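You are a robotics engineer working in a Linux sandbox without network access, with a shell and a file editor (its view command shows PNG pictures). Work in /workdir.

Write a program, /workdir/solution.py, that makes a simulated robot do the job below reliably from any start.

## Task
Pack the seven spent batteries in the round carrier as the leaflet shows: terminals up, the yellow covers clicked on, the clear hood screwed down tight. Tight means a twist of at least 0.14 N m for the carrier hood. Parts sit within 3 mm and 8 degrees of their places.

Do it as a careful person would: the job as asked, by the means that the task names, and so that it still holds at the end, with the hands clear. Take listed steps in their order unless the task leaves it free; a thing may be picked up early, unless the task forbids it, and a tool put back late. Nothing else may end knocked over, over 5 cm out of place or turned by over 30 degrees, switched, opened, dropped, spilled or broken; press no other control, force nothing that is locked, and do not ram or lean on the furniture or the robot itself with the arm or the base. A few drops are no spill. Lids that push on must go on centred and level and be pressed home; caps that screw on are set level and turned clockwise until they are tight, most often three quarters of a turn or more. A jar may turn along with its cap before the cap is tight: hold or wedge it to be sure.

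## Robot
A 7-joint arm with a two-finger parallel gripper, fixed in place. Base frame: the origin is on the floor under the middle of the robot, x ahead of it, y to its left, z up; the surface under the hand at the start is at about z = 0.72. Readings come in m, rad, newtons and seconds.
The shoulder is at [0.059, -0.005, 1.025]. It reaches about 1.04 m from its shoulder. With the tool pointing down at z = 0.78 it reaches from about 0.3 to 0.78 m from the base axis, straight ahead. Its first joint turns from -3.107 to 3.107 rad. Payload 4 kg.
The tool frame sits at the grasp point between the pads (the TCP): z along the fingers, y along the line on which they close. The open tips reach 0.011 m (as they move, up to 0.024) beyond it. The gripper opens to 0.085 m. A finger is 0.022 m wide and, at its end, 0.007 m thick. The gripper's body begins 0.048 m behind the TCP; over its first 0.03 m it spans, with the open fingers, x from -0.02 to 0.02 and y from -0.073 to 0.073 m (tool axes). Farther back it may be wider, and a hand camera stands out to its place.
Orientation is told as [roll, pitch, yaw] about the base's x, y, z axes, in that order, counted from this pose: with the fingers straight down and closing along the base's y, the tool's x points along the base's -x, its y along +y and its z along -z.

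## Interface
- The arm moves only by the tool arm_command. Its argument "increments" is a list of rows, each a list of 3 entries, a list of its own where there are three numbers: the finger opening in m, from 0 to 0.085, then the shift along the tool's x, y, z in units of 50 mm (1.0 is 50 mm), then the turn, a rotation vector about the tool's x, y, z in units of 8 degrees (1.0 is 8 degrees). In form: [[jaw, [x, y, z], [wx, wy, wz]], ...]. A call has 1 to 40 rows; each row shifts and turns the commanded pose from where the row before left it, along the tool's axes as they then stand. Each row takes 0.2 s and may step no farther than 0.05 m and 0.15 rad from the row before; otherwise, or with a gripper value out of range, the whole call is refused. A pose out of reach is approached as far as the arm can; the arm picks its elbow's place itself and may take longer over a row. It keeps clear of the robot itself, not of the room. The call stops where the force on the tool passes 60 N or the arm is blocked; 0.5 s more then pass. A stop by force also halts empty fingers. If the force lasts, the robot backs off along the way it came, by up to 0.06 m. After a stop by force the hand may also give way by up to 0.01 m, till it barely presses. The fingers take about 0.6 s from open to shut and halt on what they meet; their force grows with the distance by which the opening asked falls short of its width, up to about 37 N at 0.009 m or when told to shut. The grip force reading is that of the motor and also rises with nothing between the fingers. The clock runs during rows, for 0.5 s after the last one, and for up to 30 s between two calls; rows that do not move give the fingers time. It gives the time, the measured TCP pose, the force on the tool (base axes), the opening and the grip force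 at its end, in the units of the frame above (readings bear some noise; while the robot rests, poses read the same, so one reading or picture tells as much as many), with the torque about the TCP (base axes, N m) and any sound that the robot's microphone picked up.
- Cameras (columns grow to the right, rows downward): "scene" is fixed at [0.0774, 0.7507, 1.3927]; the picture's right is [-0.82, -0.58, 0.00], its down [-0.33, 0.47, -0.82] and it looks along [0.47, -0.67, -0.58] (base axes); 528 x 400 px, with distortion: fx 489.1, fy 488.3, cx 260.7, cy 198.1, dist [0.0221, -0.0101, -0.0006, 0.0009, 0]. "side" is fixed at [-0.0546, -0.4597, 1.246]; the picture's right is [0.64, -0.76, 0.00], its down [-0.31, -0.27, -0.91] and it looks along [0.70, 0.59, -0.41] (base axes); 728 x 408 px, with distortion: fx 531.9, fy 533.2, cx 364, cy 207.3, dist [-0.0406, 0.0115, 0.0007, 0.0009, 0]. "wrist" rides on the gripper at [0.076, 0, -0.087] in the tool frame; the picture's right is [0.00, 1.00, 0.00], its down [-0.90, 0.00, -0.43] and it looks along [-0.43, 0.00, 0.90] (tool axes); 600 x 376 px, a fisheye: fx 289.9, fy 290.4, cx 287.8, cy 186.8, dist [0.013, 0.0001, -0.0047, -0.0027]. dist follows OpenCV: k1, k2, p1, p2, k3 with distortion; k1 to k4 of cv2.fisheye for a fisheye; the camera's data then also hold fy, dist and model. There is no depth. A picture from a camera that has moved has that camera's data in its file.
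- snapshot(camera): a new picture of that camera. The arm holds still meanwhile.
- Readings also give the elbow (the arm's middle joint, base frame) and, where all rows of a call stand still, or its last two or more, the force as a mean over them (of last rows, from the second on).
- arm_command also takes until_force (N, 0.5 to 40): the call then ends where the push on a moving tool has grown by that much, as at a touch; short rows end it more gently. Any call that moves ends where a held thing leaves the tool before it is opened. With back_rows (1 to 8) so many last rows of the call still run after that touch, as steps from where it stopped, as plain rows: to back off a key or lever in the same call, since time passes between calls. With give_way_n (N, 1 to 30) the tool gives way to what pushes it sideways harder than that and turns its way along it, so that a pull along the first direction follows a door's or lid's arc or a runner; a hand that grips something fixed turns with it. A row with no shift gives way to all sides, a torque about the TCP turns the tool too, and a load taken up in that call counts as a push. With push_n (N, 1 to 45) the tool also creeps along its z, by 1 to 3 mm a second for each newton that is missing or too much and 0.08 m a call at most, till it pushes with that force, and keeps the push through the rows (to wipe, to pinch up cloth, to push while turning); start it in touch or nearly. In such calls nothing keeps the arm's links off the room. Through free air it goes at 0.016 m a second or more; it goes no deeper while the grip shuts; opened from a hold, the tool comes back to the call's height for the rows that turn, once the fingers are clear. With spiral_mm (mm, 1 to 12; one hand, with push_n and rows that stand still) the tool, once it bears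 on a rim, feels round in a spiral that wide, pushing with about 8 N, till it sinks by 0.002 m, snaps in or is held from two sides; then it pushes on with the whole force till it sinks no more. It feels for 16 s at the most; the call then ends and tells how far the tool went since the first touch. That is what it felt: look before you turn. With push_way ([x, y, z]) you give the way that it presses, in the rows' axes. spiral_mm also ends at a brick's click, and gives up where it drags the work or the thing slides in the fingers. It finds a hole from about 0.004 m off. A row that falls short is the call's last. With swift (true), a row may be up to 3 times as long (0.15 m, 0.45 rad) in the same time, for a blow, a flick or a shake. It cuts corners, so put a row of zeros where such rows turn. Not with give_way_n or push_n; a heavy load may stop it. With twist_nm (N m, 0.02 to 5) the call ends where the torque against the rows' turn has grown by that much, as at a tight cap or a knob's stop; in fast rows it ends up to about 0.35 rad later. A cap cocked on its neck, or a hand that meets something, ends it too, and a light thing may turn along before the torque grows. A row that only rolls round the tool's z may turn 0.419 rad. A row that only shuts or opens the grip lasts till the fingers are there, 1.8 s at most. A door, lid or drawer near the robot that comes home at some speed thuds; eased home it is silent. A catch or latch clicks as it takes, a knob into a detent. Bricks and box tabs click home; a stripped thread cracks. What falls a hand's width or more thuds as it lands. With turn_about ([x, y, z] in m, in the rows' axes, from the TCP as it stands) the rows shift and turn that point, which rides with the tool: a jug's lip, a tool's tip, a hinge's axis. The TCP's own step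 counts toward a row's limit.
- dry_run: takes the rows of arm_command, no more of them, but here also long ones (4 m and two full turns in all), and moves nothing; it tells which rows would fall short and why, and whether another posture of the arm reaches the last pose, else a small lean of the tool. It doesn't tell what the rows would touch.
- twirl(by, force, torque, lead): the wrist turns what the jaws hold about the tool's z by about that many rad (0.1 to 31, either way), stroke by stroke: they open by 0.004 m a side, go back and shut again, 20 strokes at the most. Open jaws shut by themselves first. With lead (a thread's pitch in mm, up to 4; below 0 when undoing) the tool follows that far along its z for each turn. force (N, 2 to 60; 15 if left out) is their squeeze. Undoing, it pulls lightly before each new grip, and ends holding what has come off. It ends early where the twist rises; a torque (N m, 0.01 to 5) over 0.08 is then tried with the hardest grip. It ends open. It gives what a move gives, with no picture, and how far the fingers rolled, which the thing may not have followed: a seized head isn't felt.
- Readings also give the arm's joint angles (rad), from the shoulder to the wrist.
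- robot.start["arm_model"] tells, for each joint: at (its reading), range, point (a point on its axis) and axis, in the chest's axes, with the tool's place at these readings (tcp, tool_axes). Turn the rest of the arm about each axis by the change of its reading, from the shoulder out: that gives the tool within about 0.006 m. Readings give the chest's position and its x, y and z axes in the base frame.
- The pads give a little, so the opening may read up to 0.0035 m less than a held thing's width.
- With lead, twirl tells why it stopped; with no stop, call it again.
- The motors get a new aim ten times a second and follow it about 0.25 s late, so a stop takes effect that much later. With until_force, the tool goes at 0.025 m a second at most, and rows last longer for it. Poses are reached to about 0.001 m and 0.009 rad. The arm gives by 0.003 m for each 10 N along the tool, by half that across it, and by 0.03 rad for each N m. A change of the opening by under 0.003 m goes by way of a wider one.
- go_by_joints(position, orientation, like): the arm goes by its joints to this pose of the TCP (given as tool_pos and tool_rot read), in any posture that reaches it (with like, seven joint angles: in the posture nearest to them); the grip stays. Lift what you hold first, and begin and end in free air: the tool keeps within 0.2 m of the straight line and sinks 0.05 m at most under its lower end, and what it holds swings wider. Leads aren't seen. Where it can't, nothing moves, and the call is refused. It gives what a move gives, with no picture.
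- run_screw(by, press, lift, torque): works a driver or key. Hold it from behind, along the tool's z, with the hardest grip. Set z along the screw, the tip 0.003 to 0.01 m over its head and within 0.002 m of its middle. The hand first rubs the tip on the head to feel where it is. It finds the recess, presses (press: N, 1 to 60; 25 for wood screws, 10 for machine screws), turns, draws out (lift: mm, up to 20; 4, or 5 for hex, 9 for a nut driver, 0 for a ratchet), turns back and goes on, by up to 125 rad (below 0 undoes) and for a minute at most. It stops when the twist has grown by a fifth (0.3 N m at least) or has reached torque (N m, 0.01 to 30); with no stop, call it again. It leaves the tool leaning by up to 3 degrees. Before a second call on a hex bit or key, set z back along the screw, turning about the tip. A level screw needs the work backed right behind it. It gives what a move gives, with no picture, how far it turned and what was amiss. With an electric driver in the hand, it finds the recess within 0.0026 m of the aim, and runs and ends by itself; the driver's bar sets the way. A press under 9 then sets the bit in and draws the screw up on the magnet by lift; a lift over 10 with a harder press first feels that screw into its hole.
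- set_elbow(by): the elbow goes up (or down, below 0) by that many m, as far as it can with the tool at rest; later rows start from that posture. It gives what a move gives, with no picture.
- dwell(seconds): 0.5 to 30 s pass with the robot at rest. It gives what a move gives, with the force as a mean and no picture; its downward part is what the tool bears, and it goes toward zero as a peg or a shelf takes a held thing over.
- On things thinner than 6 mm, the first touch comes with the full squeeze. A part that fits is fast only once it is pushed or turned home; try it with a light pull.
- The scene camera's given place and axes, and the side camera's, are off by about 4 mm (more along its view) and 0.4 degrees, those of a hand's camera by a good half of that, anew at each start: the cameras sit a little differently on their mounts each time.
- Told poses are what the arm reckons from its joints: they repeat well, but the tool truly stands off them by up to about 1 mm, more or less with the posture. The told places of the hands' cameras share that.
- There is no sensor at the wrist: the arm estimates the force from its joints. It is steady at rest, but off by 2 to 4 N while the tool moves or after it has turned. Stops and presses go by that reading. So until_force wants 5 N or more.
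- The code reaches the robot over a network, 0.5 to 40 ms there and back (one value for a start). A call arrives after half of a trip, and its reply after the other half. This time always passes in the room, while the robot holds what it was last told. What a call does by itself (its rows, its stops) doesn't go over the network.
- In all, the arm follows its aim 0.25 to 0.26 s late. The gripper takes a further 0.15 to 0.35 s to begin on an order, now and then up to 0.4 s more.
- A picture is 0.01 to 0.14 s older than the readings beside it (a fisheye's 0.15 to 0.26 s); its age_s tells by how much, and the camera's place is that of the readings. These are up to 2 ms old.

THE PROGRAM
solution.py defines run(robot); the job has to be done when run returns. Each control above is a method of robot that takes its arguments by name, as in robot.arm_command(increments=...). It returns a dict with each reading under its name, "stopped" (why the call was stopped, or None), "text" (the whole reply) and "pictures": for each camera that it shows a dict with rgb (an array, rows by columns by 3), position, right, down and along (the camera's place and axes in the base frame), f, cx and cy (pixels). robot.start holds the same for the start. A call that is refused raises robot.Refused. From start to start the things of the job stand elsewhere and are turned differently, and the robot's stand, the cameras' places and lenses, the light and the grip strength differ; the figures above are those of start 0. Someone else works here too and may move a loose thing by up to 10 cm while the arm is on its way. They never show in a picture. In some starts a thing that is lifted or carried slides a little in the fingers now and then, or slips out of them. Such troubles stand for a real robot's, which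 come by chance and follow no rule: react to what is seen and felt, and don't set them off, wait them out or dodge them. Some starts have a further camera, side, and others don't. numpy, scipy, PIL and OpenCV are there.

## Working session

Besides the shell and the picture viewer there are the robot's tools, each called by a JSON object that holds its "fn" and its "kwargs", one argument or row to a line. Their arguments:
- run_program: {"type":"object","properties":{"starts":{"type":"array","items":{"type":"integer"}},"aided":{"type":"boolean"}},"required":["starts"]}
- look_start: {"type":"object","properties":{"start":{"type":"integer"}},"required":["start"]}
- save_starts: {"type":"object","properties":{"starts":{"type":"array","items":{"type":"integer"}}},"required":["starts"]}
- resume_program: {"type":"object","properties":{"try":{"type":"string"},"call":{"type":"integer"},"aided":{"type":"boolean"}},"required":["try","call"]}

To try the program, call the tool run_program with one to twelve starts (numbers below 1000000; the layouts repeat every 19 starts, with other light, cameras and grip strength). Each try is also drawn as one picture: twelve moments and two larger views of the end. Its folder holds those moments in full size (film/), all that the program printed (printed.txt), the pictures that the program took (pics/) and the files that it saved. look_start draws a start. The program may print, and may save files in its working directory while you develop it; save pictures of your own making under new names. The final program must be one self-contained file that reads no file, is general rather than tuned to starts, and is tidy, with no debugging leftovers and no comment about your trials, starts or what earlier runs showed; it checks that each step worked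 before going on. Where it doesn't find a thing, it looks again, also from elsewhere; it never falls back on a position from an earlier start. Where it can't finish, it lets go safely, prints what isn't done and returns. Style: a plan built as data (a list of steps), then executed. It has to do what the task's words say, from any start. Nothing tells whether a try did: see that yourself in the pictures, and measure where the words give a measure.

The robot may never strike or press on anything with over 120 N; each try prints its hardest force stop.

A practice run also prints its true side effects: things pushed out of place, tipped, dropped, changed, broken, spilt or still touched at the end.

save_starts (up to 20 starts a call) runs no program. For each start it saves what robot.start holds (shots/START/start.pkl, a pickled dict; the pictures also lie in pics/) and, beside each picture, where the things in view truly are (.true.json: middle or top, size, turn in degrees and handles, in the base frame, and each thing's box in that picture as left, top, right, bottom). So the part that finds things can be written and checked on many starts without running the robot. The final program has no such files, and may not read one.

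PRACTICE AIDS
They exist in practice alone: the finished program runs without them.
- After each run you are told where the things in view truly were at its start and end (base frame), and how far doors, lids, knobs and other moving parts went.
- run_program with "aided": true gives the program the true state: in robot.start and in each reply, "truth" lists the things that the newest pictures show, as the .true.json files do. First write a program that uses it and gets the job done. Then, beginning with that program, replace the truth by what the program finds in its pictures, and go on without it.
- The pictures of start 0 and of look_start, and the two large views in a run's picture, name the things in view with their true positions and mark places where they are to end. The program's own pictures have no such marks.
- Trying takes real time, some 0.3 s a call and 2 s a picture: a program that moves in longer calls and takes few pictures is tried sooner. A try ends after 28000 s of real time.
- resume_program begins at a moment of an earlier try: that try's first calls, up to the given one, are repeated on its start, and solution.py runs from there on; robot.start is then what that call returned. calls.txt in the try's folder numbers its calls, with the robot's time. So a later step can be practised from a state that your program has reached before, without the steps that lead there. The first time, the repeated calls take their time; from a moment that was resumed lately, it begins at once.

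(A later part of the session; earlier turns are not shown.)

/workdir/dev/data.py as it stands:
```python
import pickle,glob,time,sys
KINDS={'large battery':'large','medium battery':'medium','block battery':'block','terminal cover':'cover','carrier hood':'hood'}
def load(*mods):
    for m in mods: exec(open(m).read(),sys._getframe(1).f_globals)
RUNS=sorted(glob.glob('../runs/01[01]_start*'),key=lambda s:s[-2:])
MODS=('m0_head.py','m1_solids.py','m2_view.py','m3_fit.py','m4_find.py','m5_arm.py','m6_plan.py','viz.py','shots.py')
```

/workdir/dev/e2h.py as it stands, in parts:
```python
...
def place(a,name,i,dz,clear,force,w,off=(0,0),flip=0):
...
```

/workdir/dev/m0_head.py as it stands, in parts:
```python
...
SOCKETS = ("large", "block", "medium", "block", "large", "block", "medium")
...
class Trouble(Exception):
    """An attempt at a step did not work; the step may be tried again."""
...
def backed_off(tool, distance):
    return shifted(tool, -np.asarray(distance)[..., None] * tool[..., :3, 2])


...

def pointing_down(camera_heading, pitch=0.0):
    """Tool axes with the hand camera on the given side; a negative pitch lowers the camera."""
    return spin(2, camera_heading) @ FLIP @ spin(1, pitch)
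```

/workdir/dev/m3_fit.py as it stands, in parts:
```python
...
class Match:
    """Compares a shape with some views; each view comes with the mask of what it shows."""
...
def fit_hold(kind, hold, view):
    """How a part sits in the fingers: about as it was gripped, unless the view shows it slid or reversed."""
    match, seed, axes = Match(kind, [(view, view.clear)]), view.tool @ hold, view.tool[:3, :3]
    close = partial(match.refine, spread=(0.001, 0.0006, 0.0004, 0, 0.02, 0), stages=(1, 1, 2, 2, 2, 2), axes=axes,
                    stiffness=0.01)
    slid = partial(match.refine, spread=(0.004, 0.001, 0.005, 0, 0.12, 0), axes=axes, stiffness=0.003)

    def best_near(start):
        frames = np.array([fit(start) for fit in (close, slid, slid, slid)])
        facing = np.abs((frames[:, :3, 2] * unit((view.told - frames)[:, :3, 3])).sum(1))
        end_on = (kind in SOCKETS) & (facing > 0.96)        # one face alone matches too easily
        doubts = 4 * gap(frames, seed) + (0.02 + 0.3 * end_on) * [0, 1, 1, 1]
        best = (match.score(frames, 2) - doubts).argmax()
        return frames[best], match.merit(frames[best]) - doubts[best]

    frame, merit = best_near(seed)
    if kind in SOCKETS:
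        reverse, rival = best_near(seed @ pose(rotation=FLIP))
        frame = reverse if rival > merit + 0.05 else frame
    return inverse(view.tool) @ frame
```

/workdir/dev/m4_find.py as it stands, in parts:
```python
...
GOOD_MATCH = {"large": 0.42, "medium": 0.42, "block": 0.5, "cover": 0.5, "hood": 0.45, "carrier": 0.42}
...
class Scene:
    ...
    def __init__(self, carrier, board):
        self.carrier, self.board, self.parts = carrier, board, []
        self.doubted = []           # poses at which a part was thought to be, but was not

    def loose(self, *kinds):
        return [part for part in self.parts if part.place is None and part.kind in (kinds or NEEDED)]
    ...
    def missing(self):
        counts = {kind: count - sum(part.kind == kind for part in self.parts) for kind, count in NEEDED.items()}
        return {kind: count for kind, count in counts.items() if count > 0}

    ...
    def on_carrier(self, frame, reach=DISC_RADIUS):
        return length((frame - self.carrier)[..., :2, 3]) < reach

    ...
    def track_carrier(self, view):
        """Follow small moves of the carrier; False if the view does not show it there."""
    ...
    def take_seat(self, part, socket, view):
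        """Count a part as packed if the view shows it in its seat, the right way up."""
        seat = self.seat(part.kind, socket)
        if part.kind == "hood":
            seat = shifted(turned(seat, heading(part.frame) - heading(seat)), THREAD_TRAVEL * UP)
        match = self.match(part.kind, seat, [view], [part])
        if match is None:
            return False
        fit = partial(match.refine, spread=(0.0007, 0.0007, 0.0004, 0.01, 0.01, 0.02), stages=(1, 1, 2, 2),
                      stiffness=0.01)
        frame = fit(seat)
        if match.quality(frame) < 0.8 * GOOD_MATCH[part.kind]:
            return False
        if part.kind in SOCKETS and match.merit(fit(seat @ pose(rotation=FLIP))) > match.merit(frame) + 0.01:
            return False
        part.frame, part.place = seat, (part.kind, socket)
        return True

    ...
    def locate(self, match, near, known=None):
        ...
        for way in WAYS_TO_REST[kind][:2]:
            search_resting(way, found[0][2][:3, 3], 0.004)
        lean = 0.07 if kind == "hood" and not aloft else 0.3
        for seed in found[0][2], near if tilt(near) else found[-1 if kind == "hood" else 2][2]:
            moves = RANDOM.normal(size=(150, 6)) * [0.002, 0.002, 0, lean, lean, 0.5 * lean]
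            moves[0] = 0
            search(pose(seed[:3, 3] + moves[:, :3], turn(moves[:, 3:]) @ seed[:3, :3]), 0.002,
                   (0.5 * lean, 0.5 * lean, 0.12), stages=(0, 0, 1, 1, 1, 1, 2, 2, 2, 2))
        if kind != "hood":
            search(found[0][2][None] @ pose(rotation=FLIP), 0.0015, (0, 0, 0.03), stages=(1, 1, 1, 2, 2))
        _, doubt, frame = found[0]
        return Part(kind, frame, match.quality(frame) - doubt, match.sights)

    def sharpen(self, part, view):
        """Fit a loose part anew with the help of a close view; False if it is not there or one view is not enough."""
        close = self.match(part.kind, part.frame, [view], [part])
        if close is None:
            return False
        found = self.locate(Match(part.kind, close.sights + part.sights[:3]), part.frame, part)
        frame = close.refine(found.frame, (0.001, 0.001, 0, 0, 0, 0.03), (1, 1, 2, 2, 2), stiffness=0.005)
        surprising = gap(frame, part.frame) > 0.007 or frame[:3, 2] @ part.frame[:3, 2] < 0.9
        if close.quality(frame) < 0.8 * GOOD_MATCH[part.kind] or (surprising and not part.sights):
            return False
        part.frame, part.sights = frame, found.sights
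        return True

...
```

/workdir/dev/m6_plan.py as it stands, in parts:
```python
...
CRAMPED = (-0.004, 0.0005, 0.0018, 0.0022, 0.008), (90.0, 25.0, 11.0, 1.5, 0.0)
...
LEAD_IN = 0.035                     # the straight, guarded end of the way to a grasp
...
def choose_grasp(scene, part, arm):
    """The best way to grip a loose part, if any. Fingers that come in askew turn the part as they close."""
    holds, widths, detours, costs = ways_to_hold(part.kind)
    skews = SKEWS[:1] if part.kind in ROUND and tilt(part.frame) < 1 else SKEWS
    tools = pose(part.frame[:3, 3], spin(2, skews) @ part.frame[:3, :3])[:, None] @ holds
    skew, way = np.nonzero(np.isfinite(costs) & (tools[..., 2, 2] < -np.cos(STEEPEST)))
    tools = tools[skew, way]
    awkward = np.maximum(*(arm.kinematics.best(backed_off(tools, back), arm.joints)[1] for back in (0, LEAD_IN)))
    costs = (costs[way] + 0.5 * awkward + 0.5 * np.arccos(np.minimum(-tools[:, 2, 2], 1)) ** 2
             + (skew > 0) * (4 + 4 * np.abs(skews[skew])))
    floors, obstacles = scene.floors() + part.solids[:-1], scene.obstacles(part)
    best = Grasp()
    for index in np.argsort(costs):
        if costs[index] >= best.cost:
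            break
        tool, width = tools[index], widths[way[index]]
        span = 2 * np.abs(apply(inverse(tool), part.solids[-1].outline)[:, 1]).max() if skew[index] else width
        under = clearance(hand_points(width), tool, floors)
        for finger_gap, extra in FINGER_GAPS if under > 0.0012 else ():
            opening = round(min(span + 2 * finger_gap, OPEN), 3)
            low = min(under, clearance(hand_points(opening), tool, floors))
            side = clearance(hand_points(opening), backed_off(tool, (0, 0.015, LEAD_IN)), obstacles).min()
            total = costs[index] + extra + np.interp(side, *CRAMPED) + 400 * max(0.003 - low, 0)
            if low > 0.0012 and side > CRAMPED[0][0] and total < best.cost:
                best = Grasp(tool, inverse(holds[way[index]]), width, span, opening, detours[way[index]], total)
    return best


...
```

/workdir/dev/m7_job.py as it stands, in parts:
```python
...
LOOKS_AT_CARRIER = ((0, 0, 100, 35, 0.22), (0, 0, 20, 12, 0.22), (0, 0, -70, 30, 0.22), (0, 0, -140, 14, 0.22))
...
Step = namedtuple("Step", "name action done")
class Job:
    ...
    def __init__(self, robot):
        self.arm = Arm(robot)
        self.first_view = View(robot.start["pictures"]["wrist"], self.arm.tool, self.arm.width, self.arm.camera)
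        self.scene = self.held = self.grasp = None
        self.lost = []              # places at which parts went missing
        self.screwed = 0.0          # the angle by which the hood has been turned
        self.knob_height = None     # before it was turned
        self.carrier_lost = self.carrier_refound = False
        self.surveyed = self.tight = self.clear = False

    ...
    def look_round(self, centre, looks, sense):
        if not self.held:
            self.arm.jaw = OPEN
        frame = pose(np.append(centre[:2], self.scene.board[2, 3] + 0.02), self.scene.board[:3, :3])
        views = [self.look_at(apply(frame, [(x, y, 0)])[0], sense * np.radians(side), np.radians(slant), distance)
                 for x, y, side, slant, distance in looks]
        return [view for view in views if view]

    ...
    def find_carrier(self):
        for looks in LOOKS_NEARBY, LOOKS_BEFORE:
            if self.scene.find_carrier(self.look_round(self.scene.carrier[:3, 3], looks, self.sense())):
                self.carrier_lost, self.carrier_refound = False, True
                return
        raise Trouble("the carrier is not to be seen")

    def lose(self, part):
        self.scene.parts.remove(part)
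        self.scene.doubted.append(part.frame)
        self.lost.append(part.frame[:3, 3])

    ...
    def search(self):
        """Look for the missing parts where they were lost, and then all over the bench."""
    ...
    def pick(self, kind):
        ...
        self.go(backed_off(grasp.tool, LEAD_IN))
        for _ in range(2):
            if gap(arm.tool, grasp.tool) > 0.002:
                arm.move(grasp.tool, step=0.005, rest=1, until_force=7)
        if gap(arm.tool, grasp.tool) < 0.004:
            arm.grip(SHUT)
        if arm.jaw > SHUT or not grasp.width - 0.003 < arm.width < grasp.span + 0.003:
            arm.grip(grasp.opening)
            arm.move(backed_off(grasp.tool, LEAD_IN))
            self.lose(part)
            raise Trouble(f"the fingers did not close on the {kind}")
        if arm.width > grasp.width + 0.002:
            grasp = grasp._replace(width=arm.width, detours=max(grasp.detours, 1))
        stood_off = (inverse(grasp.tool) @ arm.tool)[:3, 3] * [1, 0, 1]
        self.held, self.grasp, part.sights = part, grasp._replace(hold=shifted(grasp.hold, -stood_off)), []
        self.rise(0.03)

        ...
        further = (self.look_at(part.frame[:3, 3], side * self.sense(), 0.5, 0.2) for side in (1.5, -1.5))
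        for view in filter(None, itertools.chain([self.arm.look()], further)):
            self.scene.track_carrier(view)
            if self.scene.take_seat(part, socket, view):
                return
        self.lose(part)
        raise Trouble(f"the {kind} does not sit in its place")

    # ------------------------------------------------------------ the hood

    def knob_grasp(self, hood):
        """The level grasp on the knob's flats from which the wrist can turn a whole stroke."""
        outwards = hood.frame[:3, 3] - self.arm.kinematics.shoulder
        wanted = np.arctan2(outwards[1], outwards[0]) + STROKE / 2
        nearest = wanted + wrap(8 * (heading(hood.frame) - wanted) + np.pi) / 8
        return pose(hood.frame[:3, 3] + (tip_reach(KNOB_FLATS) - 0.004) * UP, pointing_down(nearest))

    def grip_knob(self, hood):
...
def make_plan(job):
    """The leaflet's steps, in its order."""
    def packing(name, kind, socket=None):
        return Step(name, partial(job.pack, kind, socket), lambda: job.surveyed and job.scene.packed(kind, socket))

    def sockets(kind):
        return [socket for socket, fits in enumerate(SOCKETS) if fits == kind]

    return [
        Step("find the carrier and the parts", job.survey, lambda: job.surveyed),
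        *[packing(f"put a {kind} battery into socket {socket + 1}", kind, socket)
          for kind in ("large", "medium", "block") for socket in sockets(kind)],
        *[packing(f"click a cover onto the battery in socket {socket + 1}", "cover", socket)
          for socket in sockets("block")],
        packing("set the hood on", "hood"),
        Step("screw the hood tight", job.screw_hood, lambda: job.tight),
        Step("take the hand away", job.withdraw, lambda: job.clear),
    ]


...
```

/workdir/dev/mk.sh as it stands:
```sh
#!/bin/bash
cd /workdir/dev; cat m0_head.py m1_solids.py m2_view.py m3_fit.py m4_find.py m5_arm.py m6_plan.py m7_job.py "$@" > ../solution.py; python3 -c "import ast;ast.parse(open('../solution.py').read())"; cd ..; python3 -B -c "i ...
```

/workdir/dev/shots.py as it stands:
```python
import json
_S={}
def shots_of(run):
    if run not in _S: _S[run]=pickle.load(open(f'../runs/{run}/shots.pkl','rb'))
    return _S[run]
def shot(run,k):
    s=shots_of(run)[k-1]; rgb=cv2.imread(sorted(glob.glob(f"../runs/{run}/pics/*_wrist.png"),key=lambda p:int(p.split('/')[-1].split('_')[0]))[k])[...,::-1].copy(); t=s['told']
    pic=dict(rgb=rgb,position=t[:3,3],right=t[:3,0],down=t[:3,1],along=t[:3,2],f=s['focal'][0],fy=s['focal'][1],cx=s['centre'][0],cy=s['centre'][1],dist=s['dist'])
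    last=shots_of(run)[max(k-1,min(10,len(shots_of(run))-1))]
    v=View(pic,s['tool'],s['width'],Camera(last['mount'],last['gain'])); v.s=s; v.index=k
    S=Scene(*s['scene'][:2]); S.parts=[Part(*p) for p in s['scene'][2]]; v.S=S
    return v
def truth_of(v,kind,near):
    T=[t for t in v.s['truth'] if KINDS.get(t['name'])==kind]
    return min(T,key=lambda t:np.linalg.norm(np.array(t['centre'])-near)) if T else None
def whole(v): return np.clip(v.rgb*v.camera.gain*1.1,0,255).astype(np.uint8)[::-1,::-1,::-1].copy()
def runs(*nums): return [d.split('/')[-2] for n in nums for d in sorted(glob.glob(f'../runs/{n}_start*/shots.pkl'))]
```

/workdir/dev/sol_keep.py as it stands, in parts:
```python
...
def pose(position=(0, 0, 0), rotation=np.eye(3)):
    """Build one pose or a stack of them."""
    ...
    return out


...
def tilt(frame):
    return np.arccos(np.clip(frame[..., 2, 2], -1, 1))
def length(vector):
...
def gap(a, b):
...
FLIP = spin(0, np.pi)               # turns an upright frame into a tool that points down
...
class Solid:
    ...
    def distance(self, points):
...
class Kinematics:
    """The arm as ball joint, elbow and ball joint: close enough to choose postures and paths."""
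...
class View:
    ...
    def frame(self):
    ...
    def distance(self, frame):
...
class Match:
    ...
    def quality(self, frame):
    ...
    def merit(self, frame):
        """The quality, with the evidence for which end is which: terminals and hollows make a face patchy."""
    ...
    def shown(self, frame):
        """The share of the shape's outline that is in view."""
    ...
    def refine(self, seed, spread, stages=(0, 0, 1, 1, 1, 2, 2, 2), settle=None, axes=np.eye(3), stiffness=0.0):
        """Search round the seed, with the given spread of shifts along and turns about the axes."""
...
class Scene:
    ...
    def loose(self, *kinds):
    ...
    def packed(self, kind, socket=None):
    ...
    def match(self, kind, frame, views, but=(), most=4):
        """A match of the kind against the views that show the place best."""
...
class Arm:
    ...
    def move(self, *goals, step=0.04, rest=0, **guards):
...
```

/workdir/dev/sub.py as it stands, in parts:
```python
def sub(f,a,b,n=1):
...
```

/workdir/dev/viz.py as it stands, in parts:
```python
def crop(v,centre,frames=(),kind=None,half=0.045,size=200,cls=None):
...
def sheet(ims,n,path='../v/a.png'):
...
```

```bash
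cd /workdir/dev; export OMP_NUM_THREADS=1 OPENBLAS_NUM_THREADS=1; awk -F'[][#]' '($2>225 && $2<236)||($2>486&&$2<496)||($2>1708&&$2<1718)' ../runs/019_start0/log.txt | cut -c1-170; sed -n '112,116p' ../runs/019_start0/calls.txt;  awk -F'[][#]' '($2>247 && $2<257)' ../runs/019_start45/log.txt | cut -c1-170; cat > t42.py <<'E'
from data import *
load(*MODS)
class A: kinematics=Kinematics(pickle.load(open(glob.glob('../shots/*/start.pkl')[0],'rb'))); joints=np.array([0,.7,0,1.3,0,1.1,0])
ims=[]
for run,k in (('019_start0',27),('019_start0',31),('019_start0',78),('019_start0',137),('019_start45',29),('019_start45',33),('019_start0',116),('019_start20',32)):
    v=shot(run,k); p=min(v.S.loose('block'),key=lambda p:gap(p.frame,v.S.carrier)); 
    g=choose_grasp(v.S,p,A)
    m=v.S.match('block',p.frame,[v],[p])
    print(run,k,round(g.cost,1),g.width,g.opening,g.hold[:3,3].round(4),'shown',m and round(m.shown(p.frame),2),m and round(m.quality(p.frame),2))
    ims.append(crop(v,p.frame[:3,3],[p.frame],'block',size=330,half=.06))
sheet(ims,4)
E
python3 t42.py
```

```text
[226#111]  sharpen pic27 block True [0.651 0.198 0.762] moved (0.7 -0.2 0.1) q=0.56 tilt 0 err(0.4 -0.5 -0.6) tilt 0/0 dyaw 2
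[226#111]   carrier pic27 True moved (0.2 -0.4 0.2) q=0.76 shown=0.55 err(0.4 -0.5 -0.8) tilt 0/0 dyaw -0
[232#113]      arm_  z=0.8151 F=[-0.6, 0.3, 1.0] Tz=-0.08 w=0.0364 ff=0.3 stopped in row 6: the force on the tool changed 
[233#114]      arm_  z=0.8154 F=[-0.8, -0.3, 0.1] Tz=-0.1 w=0.0364 ff=0.1 stopped in row 3: the force on the tool changed 
[234#116] TROUBLE the fingers did not close on the block
[487#174]  sharpen pic50 block True [0.651 0.198 0.763] moved (-0.1 -0.1 0.2) q=0.53 tilt 0 err(0.2 -0.8 0.1) tilt 0/0 dyaw 1
[487#174]   carrier pic50 True moved (-0.5 -0.1 -0.3) q=0.76 shown=0.56 err(0.1 -0.5 -0.6) tilt 0/0 dyaw -0
[493#176]      arm_  z=0.815 F=[1.1, -0.5, -0.2] Tz=-0.14 w=0.0364 ff=0.0 stopped in row 6: the force on the tool changed 
[494#177]      arm_  z=0.8152 F=[-0.7, 0.5, 0.6] Tz=-0.03 w=0.036 ff=0.0 stopped in row 3: the force on the tool changed 
[495#179] TROUBLE the fingers did not close on the block
[1709#483]  sharpen pic156 block True [0.65  0.198 0.763] moved (0.8 -0.5 -0.0) q=0.55 tilt 0 err(0.4 -0.9 -0.1) tilt 0/0 dyaw -1
[1709#483]   carrier pic156 True moved (0.1 0.1 -0.2) q=0.75 shown=0.40 err(0.3 -0.6 -0.8) tilt 0/0 dyaw -0
[1717#487] TROUBLE the block slipped out of the fingers
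112 229.8 s arm_command
113 231.6 s arm_command
114 232.7 s arm_command
115 233.4 s arm_command
116 234.1 s arm_command
[248#126]  sharpen pic29 block True [0.65  0.148 0.763] moved (-0.1 -1.2 0.3) q=0.53 tilt 0 err(-0.4 -0.9 0.2) tilt 0/0 dyaw 1
[248#126]   carrier pic29 True moved (0.5 -0.9 -0.2) q=0.75 shown=0.55 err(-0.1 -0.0 -1.6) tilt 0/0 dyaw 0
[253#128]      arm_  z=0.8143 F=[0.0, 0.3, 1.1] Tz=0.2 w=0.0363 ff=0.1 stopped in row 6: the force on the tool changed 
[254#129]      arm_  z=0.8145 F=[-1.0, -0.1, 0.4] Tz=-0.26 w=0.0363 ff=0.1 stopped in row 3: the force on the tool changed 
[256#131] TROUBLE the fingers did not close on the block
019_start0 27 3.4 0.0175 0.036 [ 0.     -0.      0.0334] shown 0.6 0.58
019_start0 31 3.3 0.0175 0.036 [-0.     -0.      0.0334] shown 0.74 0.36
019_start0 78 3.4 0.0175 0.036 [ 0.     -0.      0.0334] shown 0.54 0.38
019_start0 137 3.4 0.0175 0.036 [ 0.     -0.      0.0334] shown 0.53 0.38
019_start45 29 4.1 0.0175 0.028 [ 0.     -0.      0.0334] shown 0.6 0.61
019_start45 33 3.0 0.0175 0.036 [ 0.     -0.      0.0334] shown 0.73 0.32
019_start0 116 6.6 0.0175 0.036 [-0.0077 -0.      0.0245] shown 1.0 0.18
019_start20 32 8.3 0.0175 0.036 [-0.004  -0.      0.0155] shown 1.0 0.17
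```

View /workdir/v/a.png

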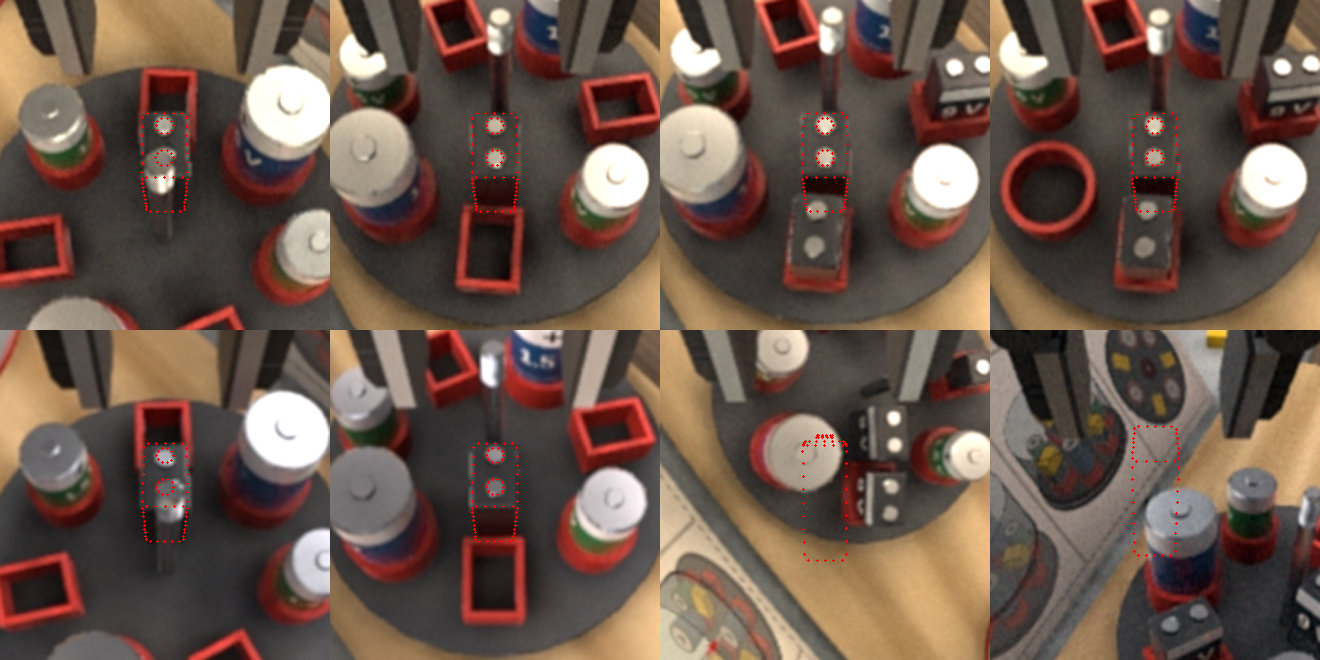

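```bash
cd /workdir/dev; export OMP_NUM_THREADS=1 OPENBLAS_NUM_THREADS=1; cat > t43.py <<'E'
from data import *
load(*MODS)
import re
for run in runs('014','015','016','017','019'):
    for l in open(f'../runs/{run}/log.txt'):
        m=re.search(r'sharpen pic(\d+) (\w+) (\w+) \[([^]]*)\] moved \(([^)]*)\) q=(\S+)(.*)',l)
        if m:
            mv=length(np.array(m.group(5).split(),float)); q=float(m.group(6))
            if m.group(3)=='False' or mv>7 or q<.45: print(run[:3],run[9:],m.group(1),m.group(2),m.group(3),round(mv),q,m.group(7)[:45])
for run,k,pos in (('019_start19',43,(.527,-.137,.732)),('017_start105',54,(.562,.015,.733))):
    v=shot(run,k); p=min(v.S.loose('cover'),key=lambda p:length(p.frame[:3,3]-pos)); m=v.S.match('cover',p.frame,[v],[p])
    print(run,np.degrees(tilt(p.frame)),[(round(m.quality(f),2),round(m.merit(f),2)) for f in (p.frame,p.frame@pose(rotation=FLIP))])
    ims=globals().get('ims',[])+[crop(v,p.frame[:3,3],[],'cover',size=330,half=.035),crop(v,p.frame[:3,3],[p.frame],'cover',size=330,half=.035)]
sheet(ims,4)
E
python3 t43.py
```

```text
014 44 10 large True 0 0.42  tilt 0 err(0.6 -1.1 -0.4) tilt 0/0
014 44 26 medium True 1 0.43  tilt 0 err(0.7 -0.8 -0.2) tilt 0/0
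014 44 38 medium True 0 0.38  tilt 0 err(0.7 -0.9 -0.2) tilt 0/0
014 50 21 medium False 0 0.02  tilt 0 err(-5.3 -83.5 -0.2) tilt 0/0
015 62 16 medium False 0 0.0  tilt 0 err(4.6 93.0 0.1) tilt 0/0
015 67 17 large True 24 0.68  tilt 0 err(0.0 0.4 -0.3) tilt 0/0
015 68 13 large False 0 0.33  tilt 0 err(0.1 -1.4 -0.2) tilt 0/0
015 73 30 medium True 7 0.72  tilt 26 err(-3.5 -5.0 2.8) tilt 26/0
015 74 15 large True 9 0.81  tilt 24 err(-6.3 -3.1 3.9) tilt 24/0
015 74 17 large True 17 0.78  tilt 90 err(-0.2 -1.0 -0.4) tilt 90/90
015 75 23 medium True 8 0.93  tilt 22 err(4.0 3.1 2.6) tilt 22/0
016 1 15 large True 17 0.58  tilt 0 err(1.0 -0.2 -0.2) tilt 0/0
016 19 22 large True 30 0.5  tilt 180 err(-0.8 -0.1 -2.8) tilt 180/0
016 62 43 block True 59 0.55  tilt 86 err(9.2 21.6 -17.7) tilt 86/0 dyaw 1
016 62 52 block False 0 0.09  tilt 90 err(-109.2 361.8 -34.8) tilt 90/0 dy
016 68 13 large True 2 0.42  tilt 0 err(-1.2 -1.5 -0.0) tilt 0/0
016 68 15 large True 8 0.77  tilt 154 err(4.7 -8.0 2.2) tilt 154/0
016 68 17 large True 12 0.64  tilt 90 err(0.5 -0.4 0.8) tilt 90/90
016 68 36 medium True 11 0.62  tilt 90 err(10.7 -6.1 -0.1) tilt 90/90
017 105 10 large False 0 0.01  tilt 0 
017 105 39 block False 0 0.57  tilt 90 
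017 107 10 large False 0 0.01  tilt 0 
019 0 31 block False 0 0.45  tilt 0 err(-0.3 -0.6 -0.4) tilt 0/0 dyaw -0
019 0 78 block False 0 0.42  tilt 0 err(0.1 -0.4 -0.4) tilt 0/0 dyaw 1
019 0 116 block True 34 0.44  tilt 101 err(21.2 -24.3 16.0) tilt 101/0 dya
019 0 118 block False 0 0.13  tilt 1 err(-8.2 -164.9 -9.9) tilt 1/0 dyaw -
019 0 137 block False 0 0.45  tilt 0 err(-0.2 -0.5 -0.5) tilt 0/0 dyaw -1
019 0 204 cover False 0 0.83  tilt 90 err(0.5 -0.3 0.0) tilt 90/90 dyaw 1
019 1 13 large True 1 0.44  tilt 0 err(0.3 -0.7 -0.6) tilt 0/0
019 19 39 cover True 14 0.74  tilt 0 err(-1.3 0.6 1.6) tilt 0/0 dyaw 0
019 19 45 cover False 0 0.77  tilt 90 err(-0.3 1.1 -0.3) tilt 90/90 dyaw 2
019 19 58 cover True 16 0.69  tilt 0 err(-2.0 0.9 1.0) tilt 0/0 dyaw 1
019 19 66 cover True 26 0.78  tilt 0 err(-1.2 0.7 1.2) tilt 0/0 dyaw 1
019 19 74 cover True 16 0.74  tilt 0 err(-1.1 0.6 1.2) tilt 0/0 dyaw 1
019 20 32 block True 75 0.43  tilt 55 err(34.8 -13.6 -16.2) tilt 55/0 dyaw
019_start19 157.22142274849062 [(0.9, 0.9), (0.9, np.float64(0.97))]
017_start105 150.22368269286537 [(0.85, 0.85), (0.85, np.float64(0.92))]
```

View /workdir/v/a.png

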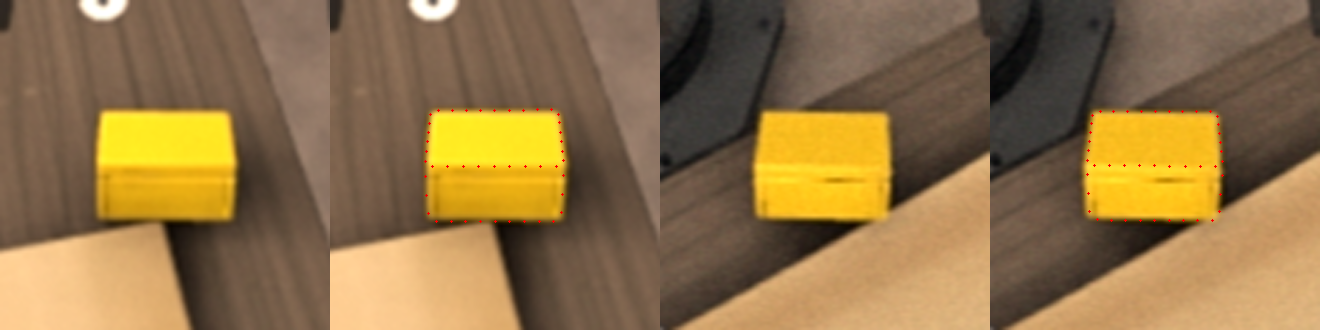

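```bash
cd /workdir/dev; export OMP_NUM_THREADS=1 OPENBLAS_NUM_THREADS=1; cat > t44.py <<'E'
from data import *
load(*MODS)
import re
D=[]
for run in runs('013','014','015','016','019'):
    for l in open(f'../runs/{run}/log.txt'):
        m=re.search(r'sharpen pic(\d+) cover (\w+) \[([^]]*)\]',l)
        if m:
            v=shot(run,int(m.group(1))); pos=np.array(m.group(3).split(),float); p=min(v.S.loose('cover'),key=lambda p:length(p.frame[:3,3]-pos))
            t=truth_of(v,'cover',pos); mt=v.S.match('cover',p.frame,[v],[p])
            if mt is None or t is None: continue
            f=mt.refine(p.frame,(0.001, 0.001, 0.001, 0.02, 0.02, 0.03), (1, 1, 2, 2, 2))
            if abs(t['tilt']-90)<25: print('side',run,m.group(1),round(mt.merit(f)-mt.merit(f@pose(rotation=FLIP)),3)); continue
            if (tilt(f)>np.pi/2)!=(t['tilt']>90): f=f@pose(rotation=FLIP); tag='WAS WRONG'
            else: tag=''
            D.append((round(float(mt.merit(f)-mt.merit(f@pose(rotation=FLIP))),3),run,m.group(1),t['tilt'],tag))
D.sort(); print(len(D),D[:6],[d for d in D if d[3]>90 or d[4]])
E
python3 t44.py
```

```text
side 015_start68 43 0.02
side 016_start20 51 0.019
side 016_start20 53 0.03
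side 019_start0 204 -0.084
side 019_start0 208 0.048
side 019_start19 45 -0.054
side 019_start19 49 0.045
111 [(-0.004, '019_start19', '70', 0, ''), (-0.004, '019_start19', '78', 0, ''), (-0.003, '019_start19', '62', 0, ''), (-0.002, '019_start19', '54', 0, ''), (0.0, '019_start19', '39', 0, ''), (0.0, '019_start19', '58', 0, '')] [(0.065, '019_start19', '43', 25, 'WAS WRONG'), (0.074, '016_start0', '59', 26, 'WAS WRONG'), (0.084, '016_start20', '49', 180, ''), (0.088, '019_start0', '202', 25, 'WAS WRONG')]
```

```bash
cd /workdir/dev; export OMP_NUM_THREADS=1 OPENBLAS_NUM_THREADS=1; cat > e13.py <<'E'
from sub import sub
sub('m4_find.py','''        if kind != "hood":
            search(found[0][2][None] @ pose(rotation=FLIP), 0.0015, (0, 0, 0.03), stages=(1, 1, 1, 2, 2))
        _, doubt, frame = found[0]
''','''        if kind in SOCKETS:
            search(reverse(found[0][2][None]), 0.0015, (0, 0, 0.03), stages=(1, 1, 1, 2, 2))
        _, doubt, frame = found[0]
        if kind == "cover" and match.merit(reverse(frame)) > match.merit(frame) + 0.015:
            frame = reverse(frame)
''')
sub('m4_find.py','''match.merit(fit(seat @ pose(rotation=FLIP)))''','''match.merit(fit(reverse(seat)))''')
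sub('m3_fit.py','''        reverse, rival = best_near(seed @ pose(rotation=FLIP))
        frame = reverse if rival > merit + 0.05 else frame
''','''        rival, its_merit = best_near(reverse(seed))
        frame = rival if its_merit > merit + 0.05 else frame
''')
sub('m0_head.py','''def pointing_down(''','''def reverse(frame):
    """The frame turned end over end."""
    return frame @ pose(rotation=FLIP)


def pointing_down(''')
sub('m4_find.py','''        if close.quality(frame) < 0.8 * GOOD_MATCH[part.kind] or (surprising and not part.sights):
            return False
''','''        if close.quality(frame) < (1.0 if surprising else 0.6) * GOOD_MATCH[part.kind]:
            return False
        if surprising and not part.sights:
            return False
''')
sub('m4_find.py','''        self.doubted = []           # poses at which a part was thought to be, but was not
''','''        self.doubted = []           # poses at which a part was thought to be, but was not
        self.failed = []            # grasps that did not get hold of anything
''')
sub('m6_plan.py','''            total = costs[index] + extra + np.interp(side, *CRAMPED) + 400 * max(0.003 - low, 0)
''','''            repeats = sum(gap(old.tool, tool) < 0.005 and abs(old.tool[:3, 1] @ tool[:3, 1]) > 0.98
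                          and abs(old.opening - opening) < 0.002 for old in scene.failed)
            total = costs[index] + extra + np.interp(side, *CRAMPED) + 400 * max(0.003 - low, 0) + 6 * repeats
''')
sub('m7_job.py','''            arm.move(backed_off(grasp.tool, LEAD_IN))
            self.lose(part)
''','''            arm.move(backed_off(grasp.tool, LEAD_IN))
            scene.failed.append(grasp)
            self.lose(part)
''')
sub('m7_job.py','''    # ------------------------------------------------------------ the hood
''','''    def inspect(self):
        """See that the cells and the covers all still sit in their places."""
        scene, sense = self.scene, self.sense()
        unseen = [part for part in scene.parts if part.place and part.kind != "block"]
        for look in LOOKS_AT_CARRIER:
            for view in self.look_round(scene.carrier[:3, 3], [look], sense):
                if not scene.track_carrier(view):
                    self.find_carrier()
                unseen = [part for part in unseen if not scene.take_seat(part, part.place[1], view)]
            if not unseen:
                self.inspected = True
                return
        for part in unseen:
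            self.lose(part)
        raise Trouble(f"a {unseen[0].kind} is no longer in its place")

    # ------------------------------------------------------------ the hood
''')
sub('m7_job.py','''self.surveyed = self.tight = self.clear = False''','''self.surveyed = self.inspected = self.tight = self.clear = False''')
sub('m7_job.py','''        packing("set the hood on", "hood"),
''','''        Step("check the packed carrier", job.inspect, lambda: job.inspected),
        packing("set the hood on", "hood"),
''')
E
python3 e13.py; grep -n "rotation=FLIP" m*.py; ./mk.sh dbg.py; cat > t45.py <<'E'
from data import *
load(*MODS)
import collections
C=collections.Counter()
for run in runs('014','015','016','017','019'):
    for k,s in enumerate(shots_of(run),1):
        if s['by']!='look_at' or s['held'] or not s['scene'] or not any(p[4] for p in s['scene'][2]): continue
        v=shot(run,k); S=v.S
        if v.distance(S.carrier)>.3 or Match('carrier',[(v,v.clear)]).shown(S.carrier)<.9: continue
        if any(S.on_carrier(p.frame,.12) for p in S.loose('hood')) or 'hood' in S.missing(): continue
        tc=S.track_carrier(v); C['carrier',tc]+=1
        for p in S.parts:
            if p.place and p.kind not in('block','hood'):
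                ok=S.take_seat(p,p.place[1],v); t=truth_of(v,p.kind,p.frame[:3,3]) if s['truth'] else None
                there=t is None or np.linalg.norm(t['centre']-p.frame[:3,3])<.005
                C[p.kind,'there' if there else 'gone',ok]+=1
                if ok!=there and (run!='019_start0' or ok): print(run,k,p.place,ok,there,tc)
print(sorted(C.items()))
E
time python3 t45.py
```

```text
m0_head.py:142:    return frame @ pose(rotation=FLIP)
015_start74 90 ('medium', 6) False True True
016_start1 52 ('medium', 2) False True True
016_start20 40 ('medium', 6) False True True
016_start20 64 ('medium', 2) False True True
016_start20 67 ('medium', 6) False True True
016_start41 23 ('medium', 2) False True True
019_start0 134 ('large', 0) True False True
019_start0 153 ('large', 0) True False True
019_start0 158 ('large', 0) True False True
019_start0 172 ('large', 0) True False True
019_start0 190 ('large', 0) True False True
[(('carrier', True), 255), (('cover', 'there', True), 203), (('large', 'gone', False), 17), (('large', 'gone', True), 5), (('large', 'there', False), 2), (('large', 'there', True), 482), (('medium', 'there', False), 6), (('medium', 'there', True), 457)]
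real	1m20.617s
user	1m16.078s
sys	0m3.890s
```

```bash
cd /workdir/dev; export OMP_NUM_THREADS=1 OPENBLAS_NUM_THREADS=1; cat > t46.py <<'E'
from data import *
load(*MODS)
import collections
C=collections.defaultdict(list)
for run in runs('014','015','016','017','019'):
    for k,s in enumerate(shots_of(run),1):
        if s['by']!='look_at' or s['held'] or not s['scene']: continue
        v=shot(run,k); S=v.S
        if k<11 or v.distance(S.carrier)>.3 or Match('carrier',[(v,v.clear)]).shown(S.carrier)<.9: continue
        if any(S.on_carrier(p.frame,.12) for p in S.loose('hood')) or 'hood' in S.missing(): continue
        S.track_carrier(v)
        for so,kind in enumerate(SOCKETS):
            if kind=='block': continue
            seat=S.seat(kind,so); p=S.packed(kind,so); m=S.match(kind,seat,[v],[p])
            if m is None or not s['truth']: continue
            t=truth_of(v,kind,seat[:3,3]); there=t is not None and np.linalg.norm(t['centre']-seat[:3,3])<.005
            f=m.refine(seat,(0.0007, 0.0007, 0.0004, 0.01, 0.01, 0.02),(1, 1, 2, 2),stiffness=0.01)
            C[kind,bool(there)].append((m.quality(f),m.shown(f),m.merit(f)-m.merit(reverse(f))))
for key,L in sorted(C.items()):
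    L=np.array(L); print(key,len(L),np.percentile(L[:,0],[0,1,5,25,50,75,95,99,100]).round(2),np.percentile(L[:,2],[0,1,5,50]).round(3)); 
    if not key[1]: print(L[np.argsort(-L[:,0])[:8]].round(2).tolist())
E
time python3 t46.py
```

```text
('large', False) 32 [0.13 0.13 0.14 0.17 0.22 0.25 0.51 0.58 0.58] [-0.109 -0.108 -0.101 -0.064]
[[0.58, 1.0, 0.0], [0.58, 1.0, 0.0], [0.45, 1.0, -0.07], [0.43, 1.0, -0.0], [0.42, 1.0, 0.01], [0.33, 1.0, 0.01], [0.26, 1.0, -0.1], [0.26, 1.0, -0.05]]
('large', True) 484 [0.47 0.5  0.54 0.62 0.66 0.7  0.83 0.94 0.96] [-0.004  0.001  0.007  0.112]
('medium', False) 53 [0.1  0.1  0.11 0.14 0.28 0.51 0.54 0.56 0.56] [-0.1   -0.096 -0.084 -0.028]
[[0.56, 1.0, 0.01], [0.56, 1.0, -0.01], [0.56, 1.0, 0.0], [0.53, 1.0, 0.01], [0.53, 1.0, 0.02], [0.53, 1.0, 0.05], [0.53, 1.0, 0.03], [0.53, 1.0, 0.05]]
('medium', True) 463 [0.32 0.46 0.49 0.57 0.64 0.69 0.73 0.8  0.93] [-0.011  0.018  0.039  0.104]
real	1m4.331s
user	1m1.612s
sys	0m2.472s
```

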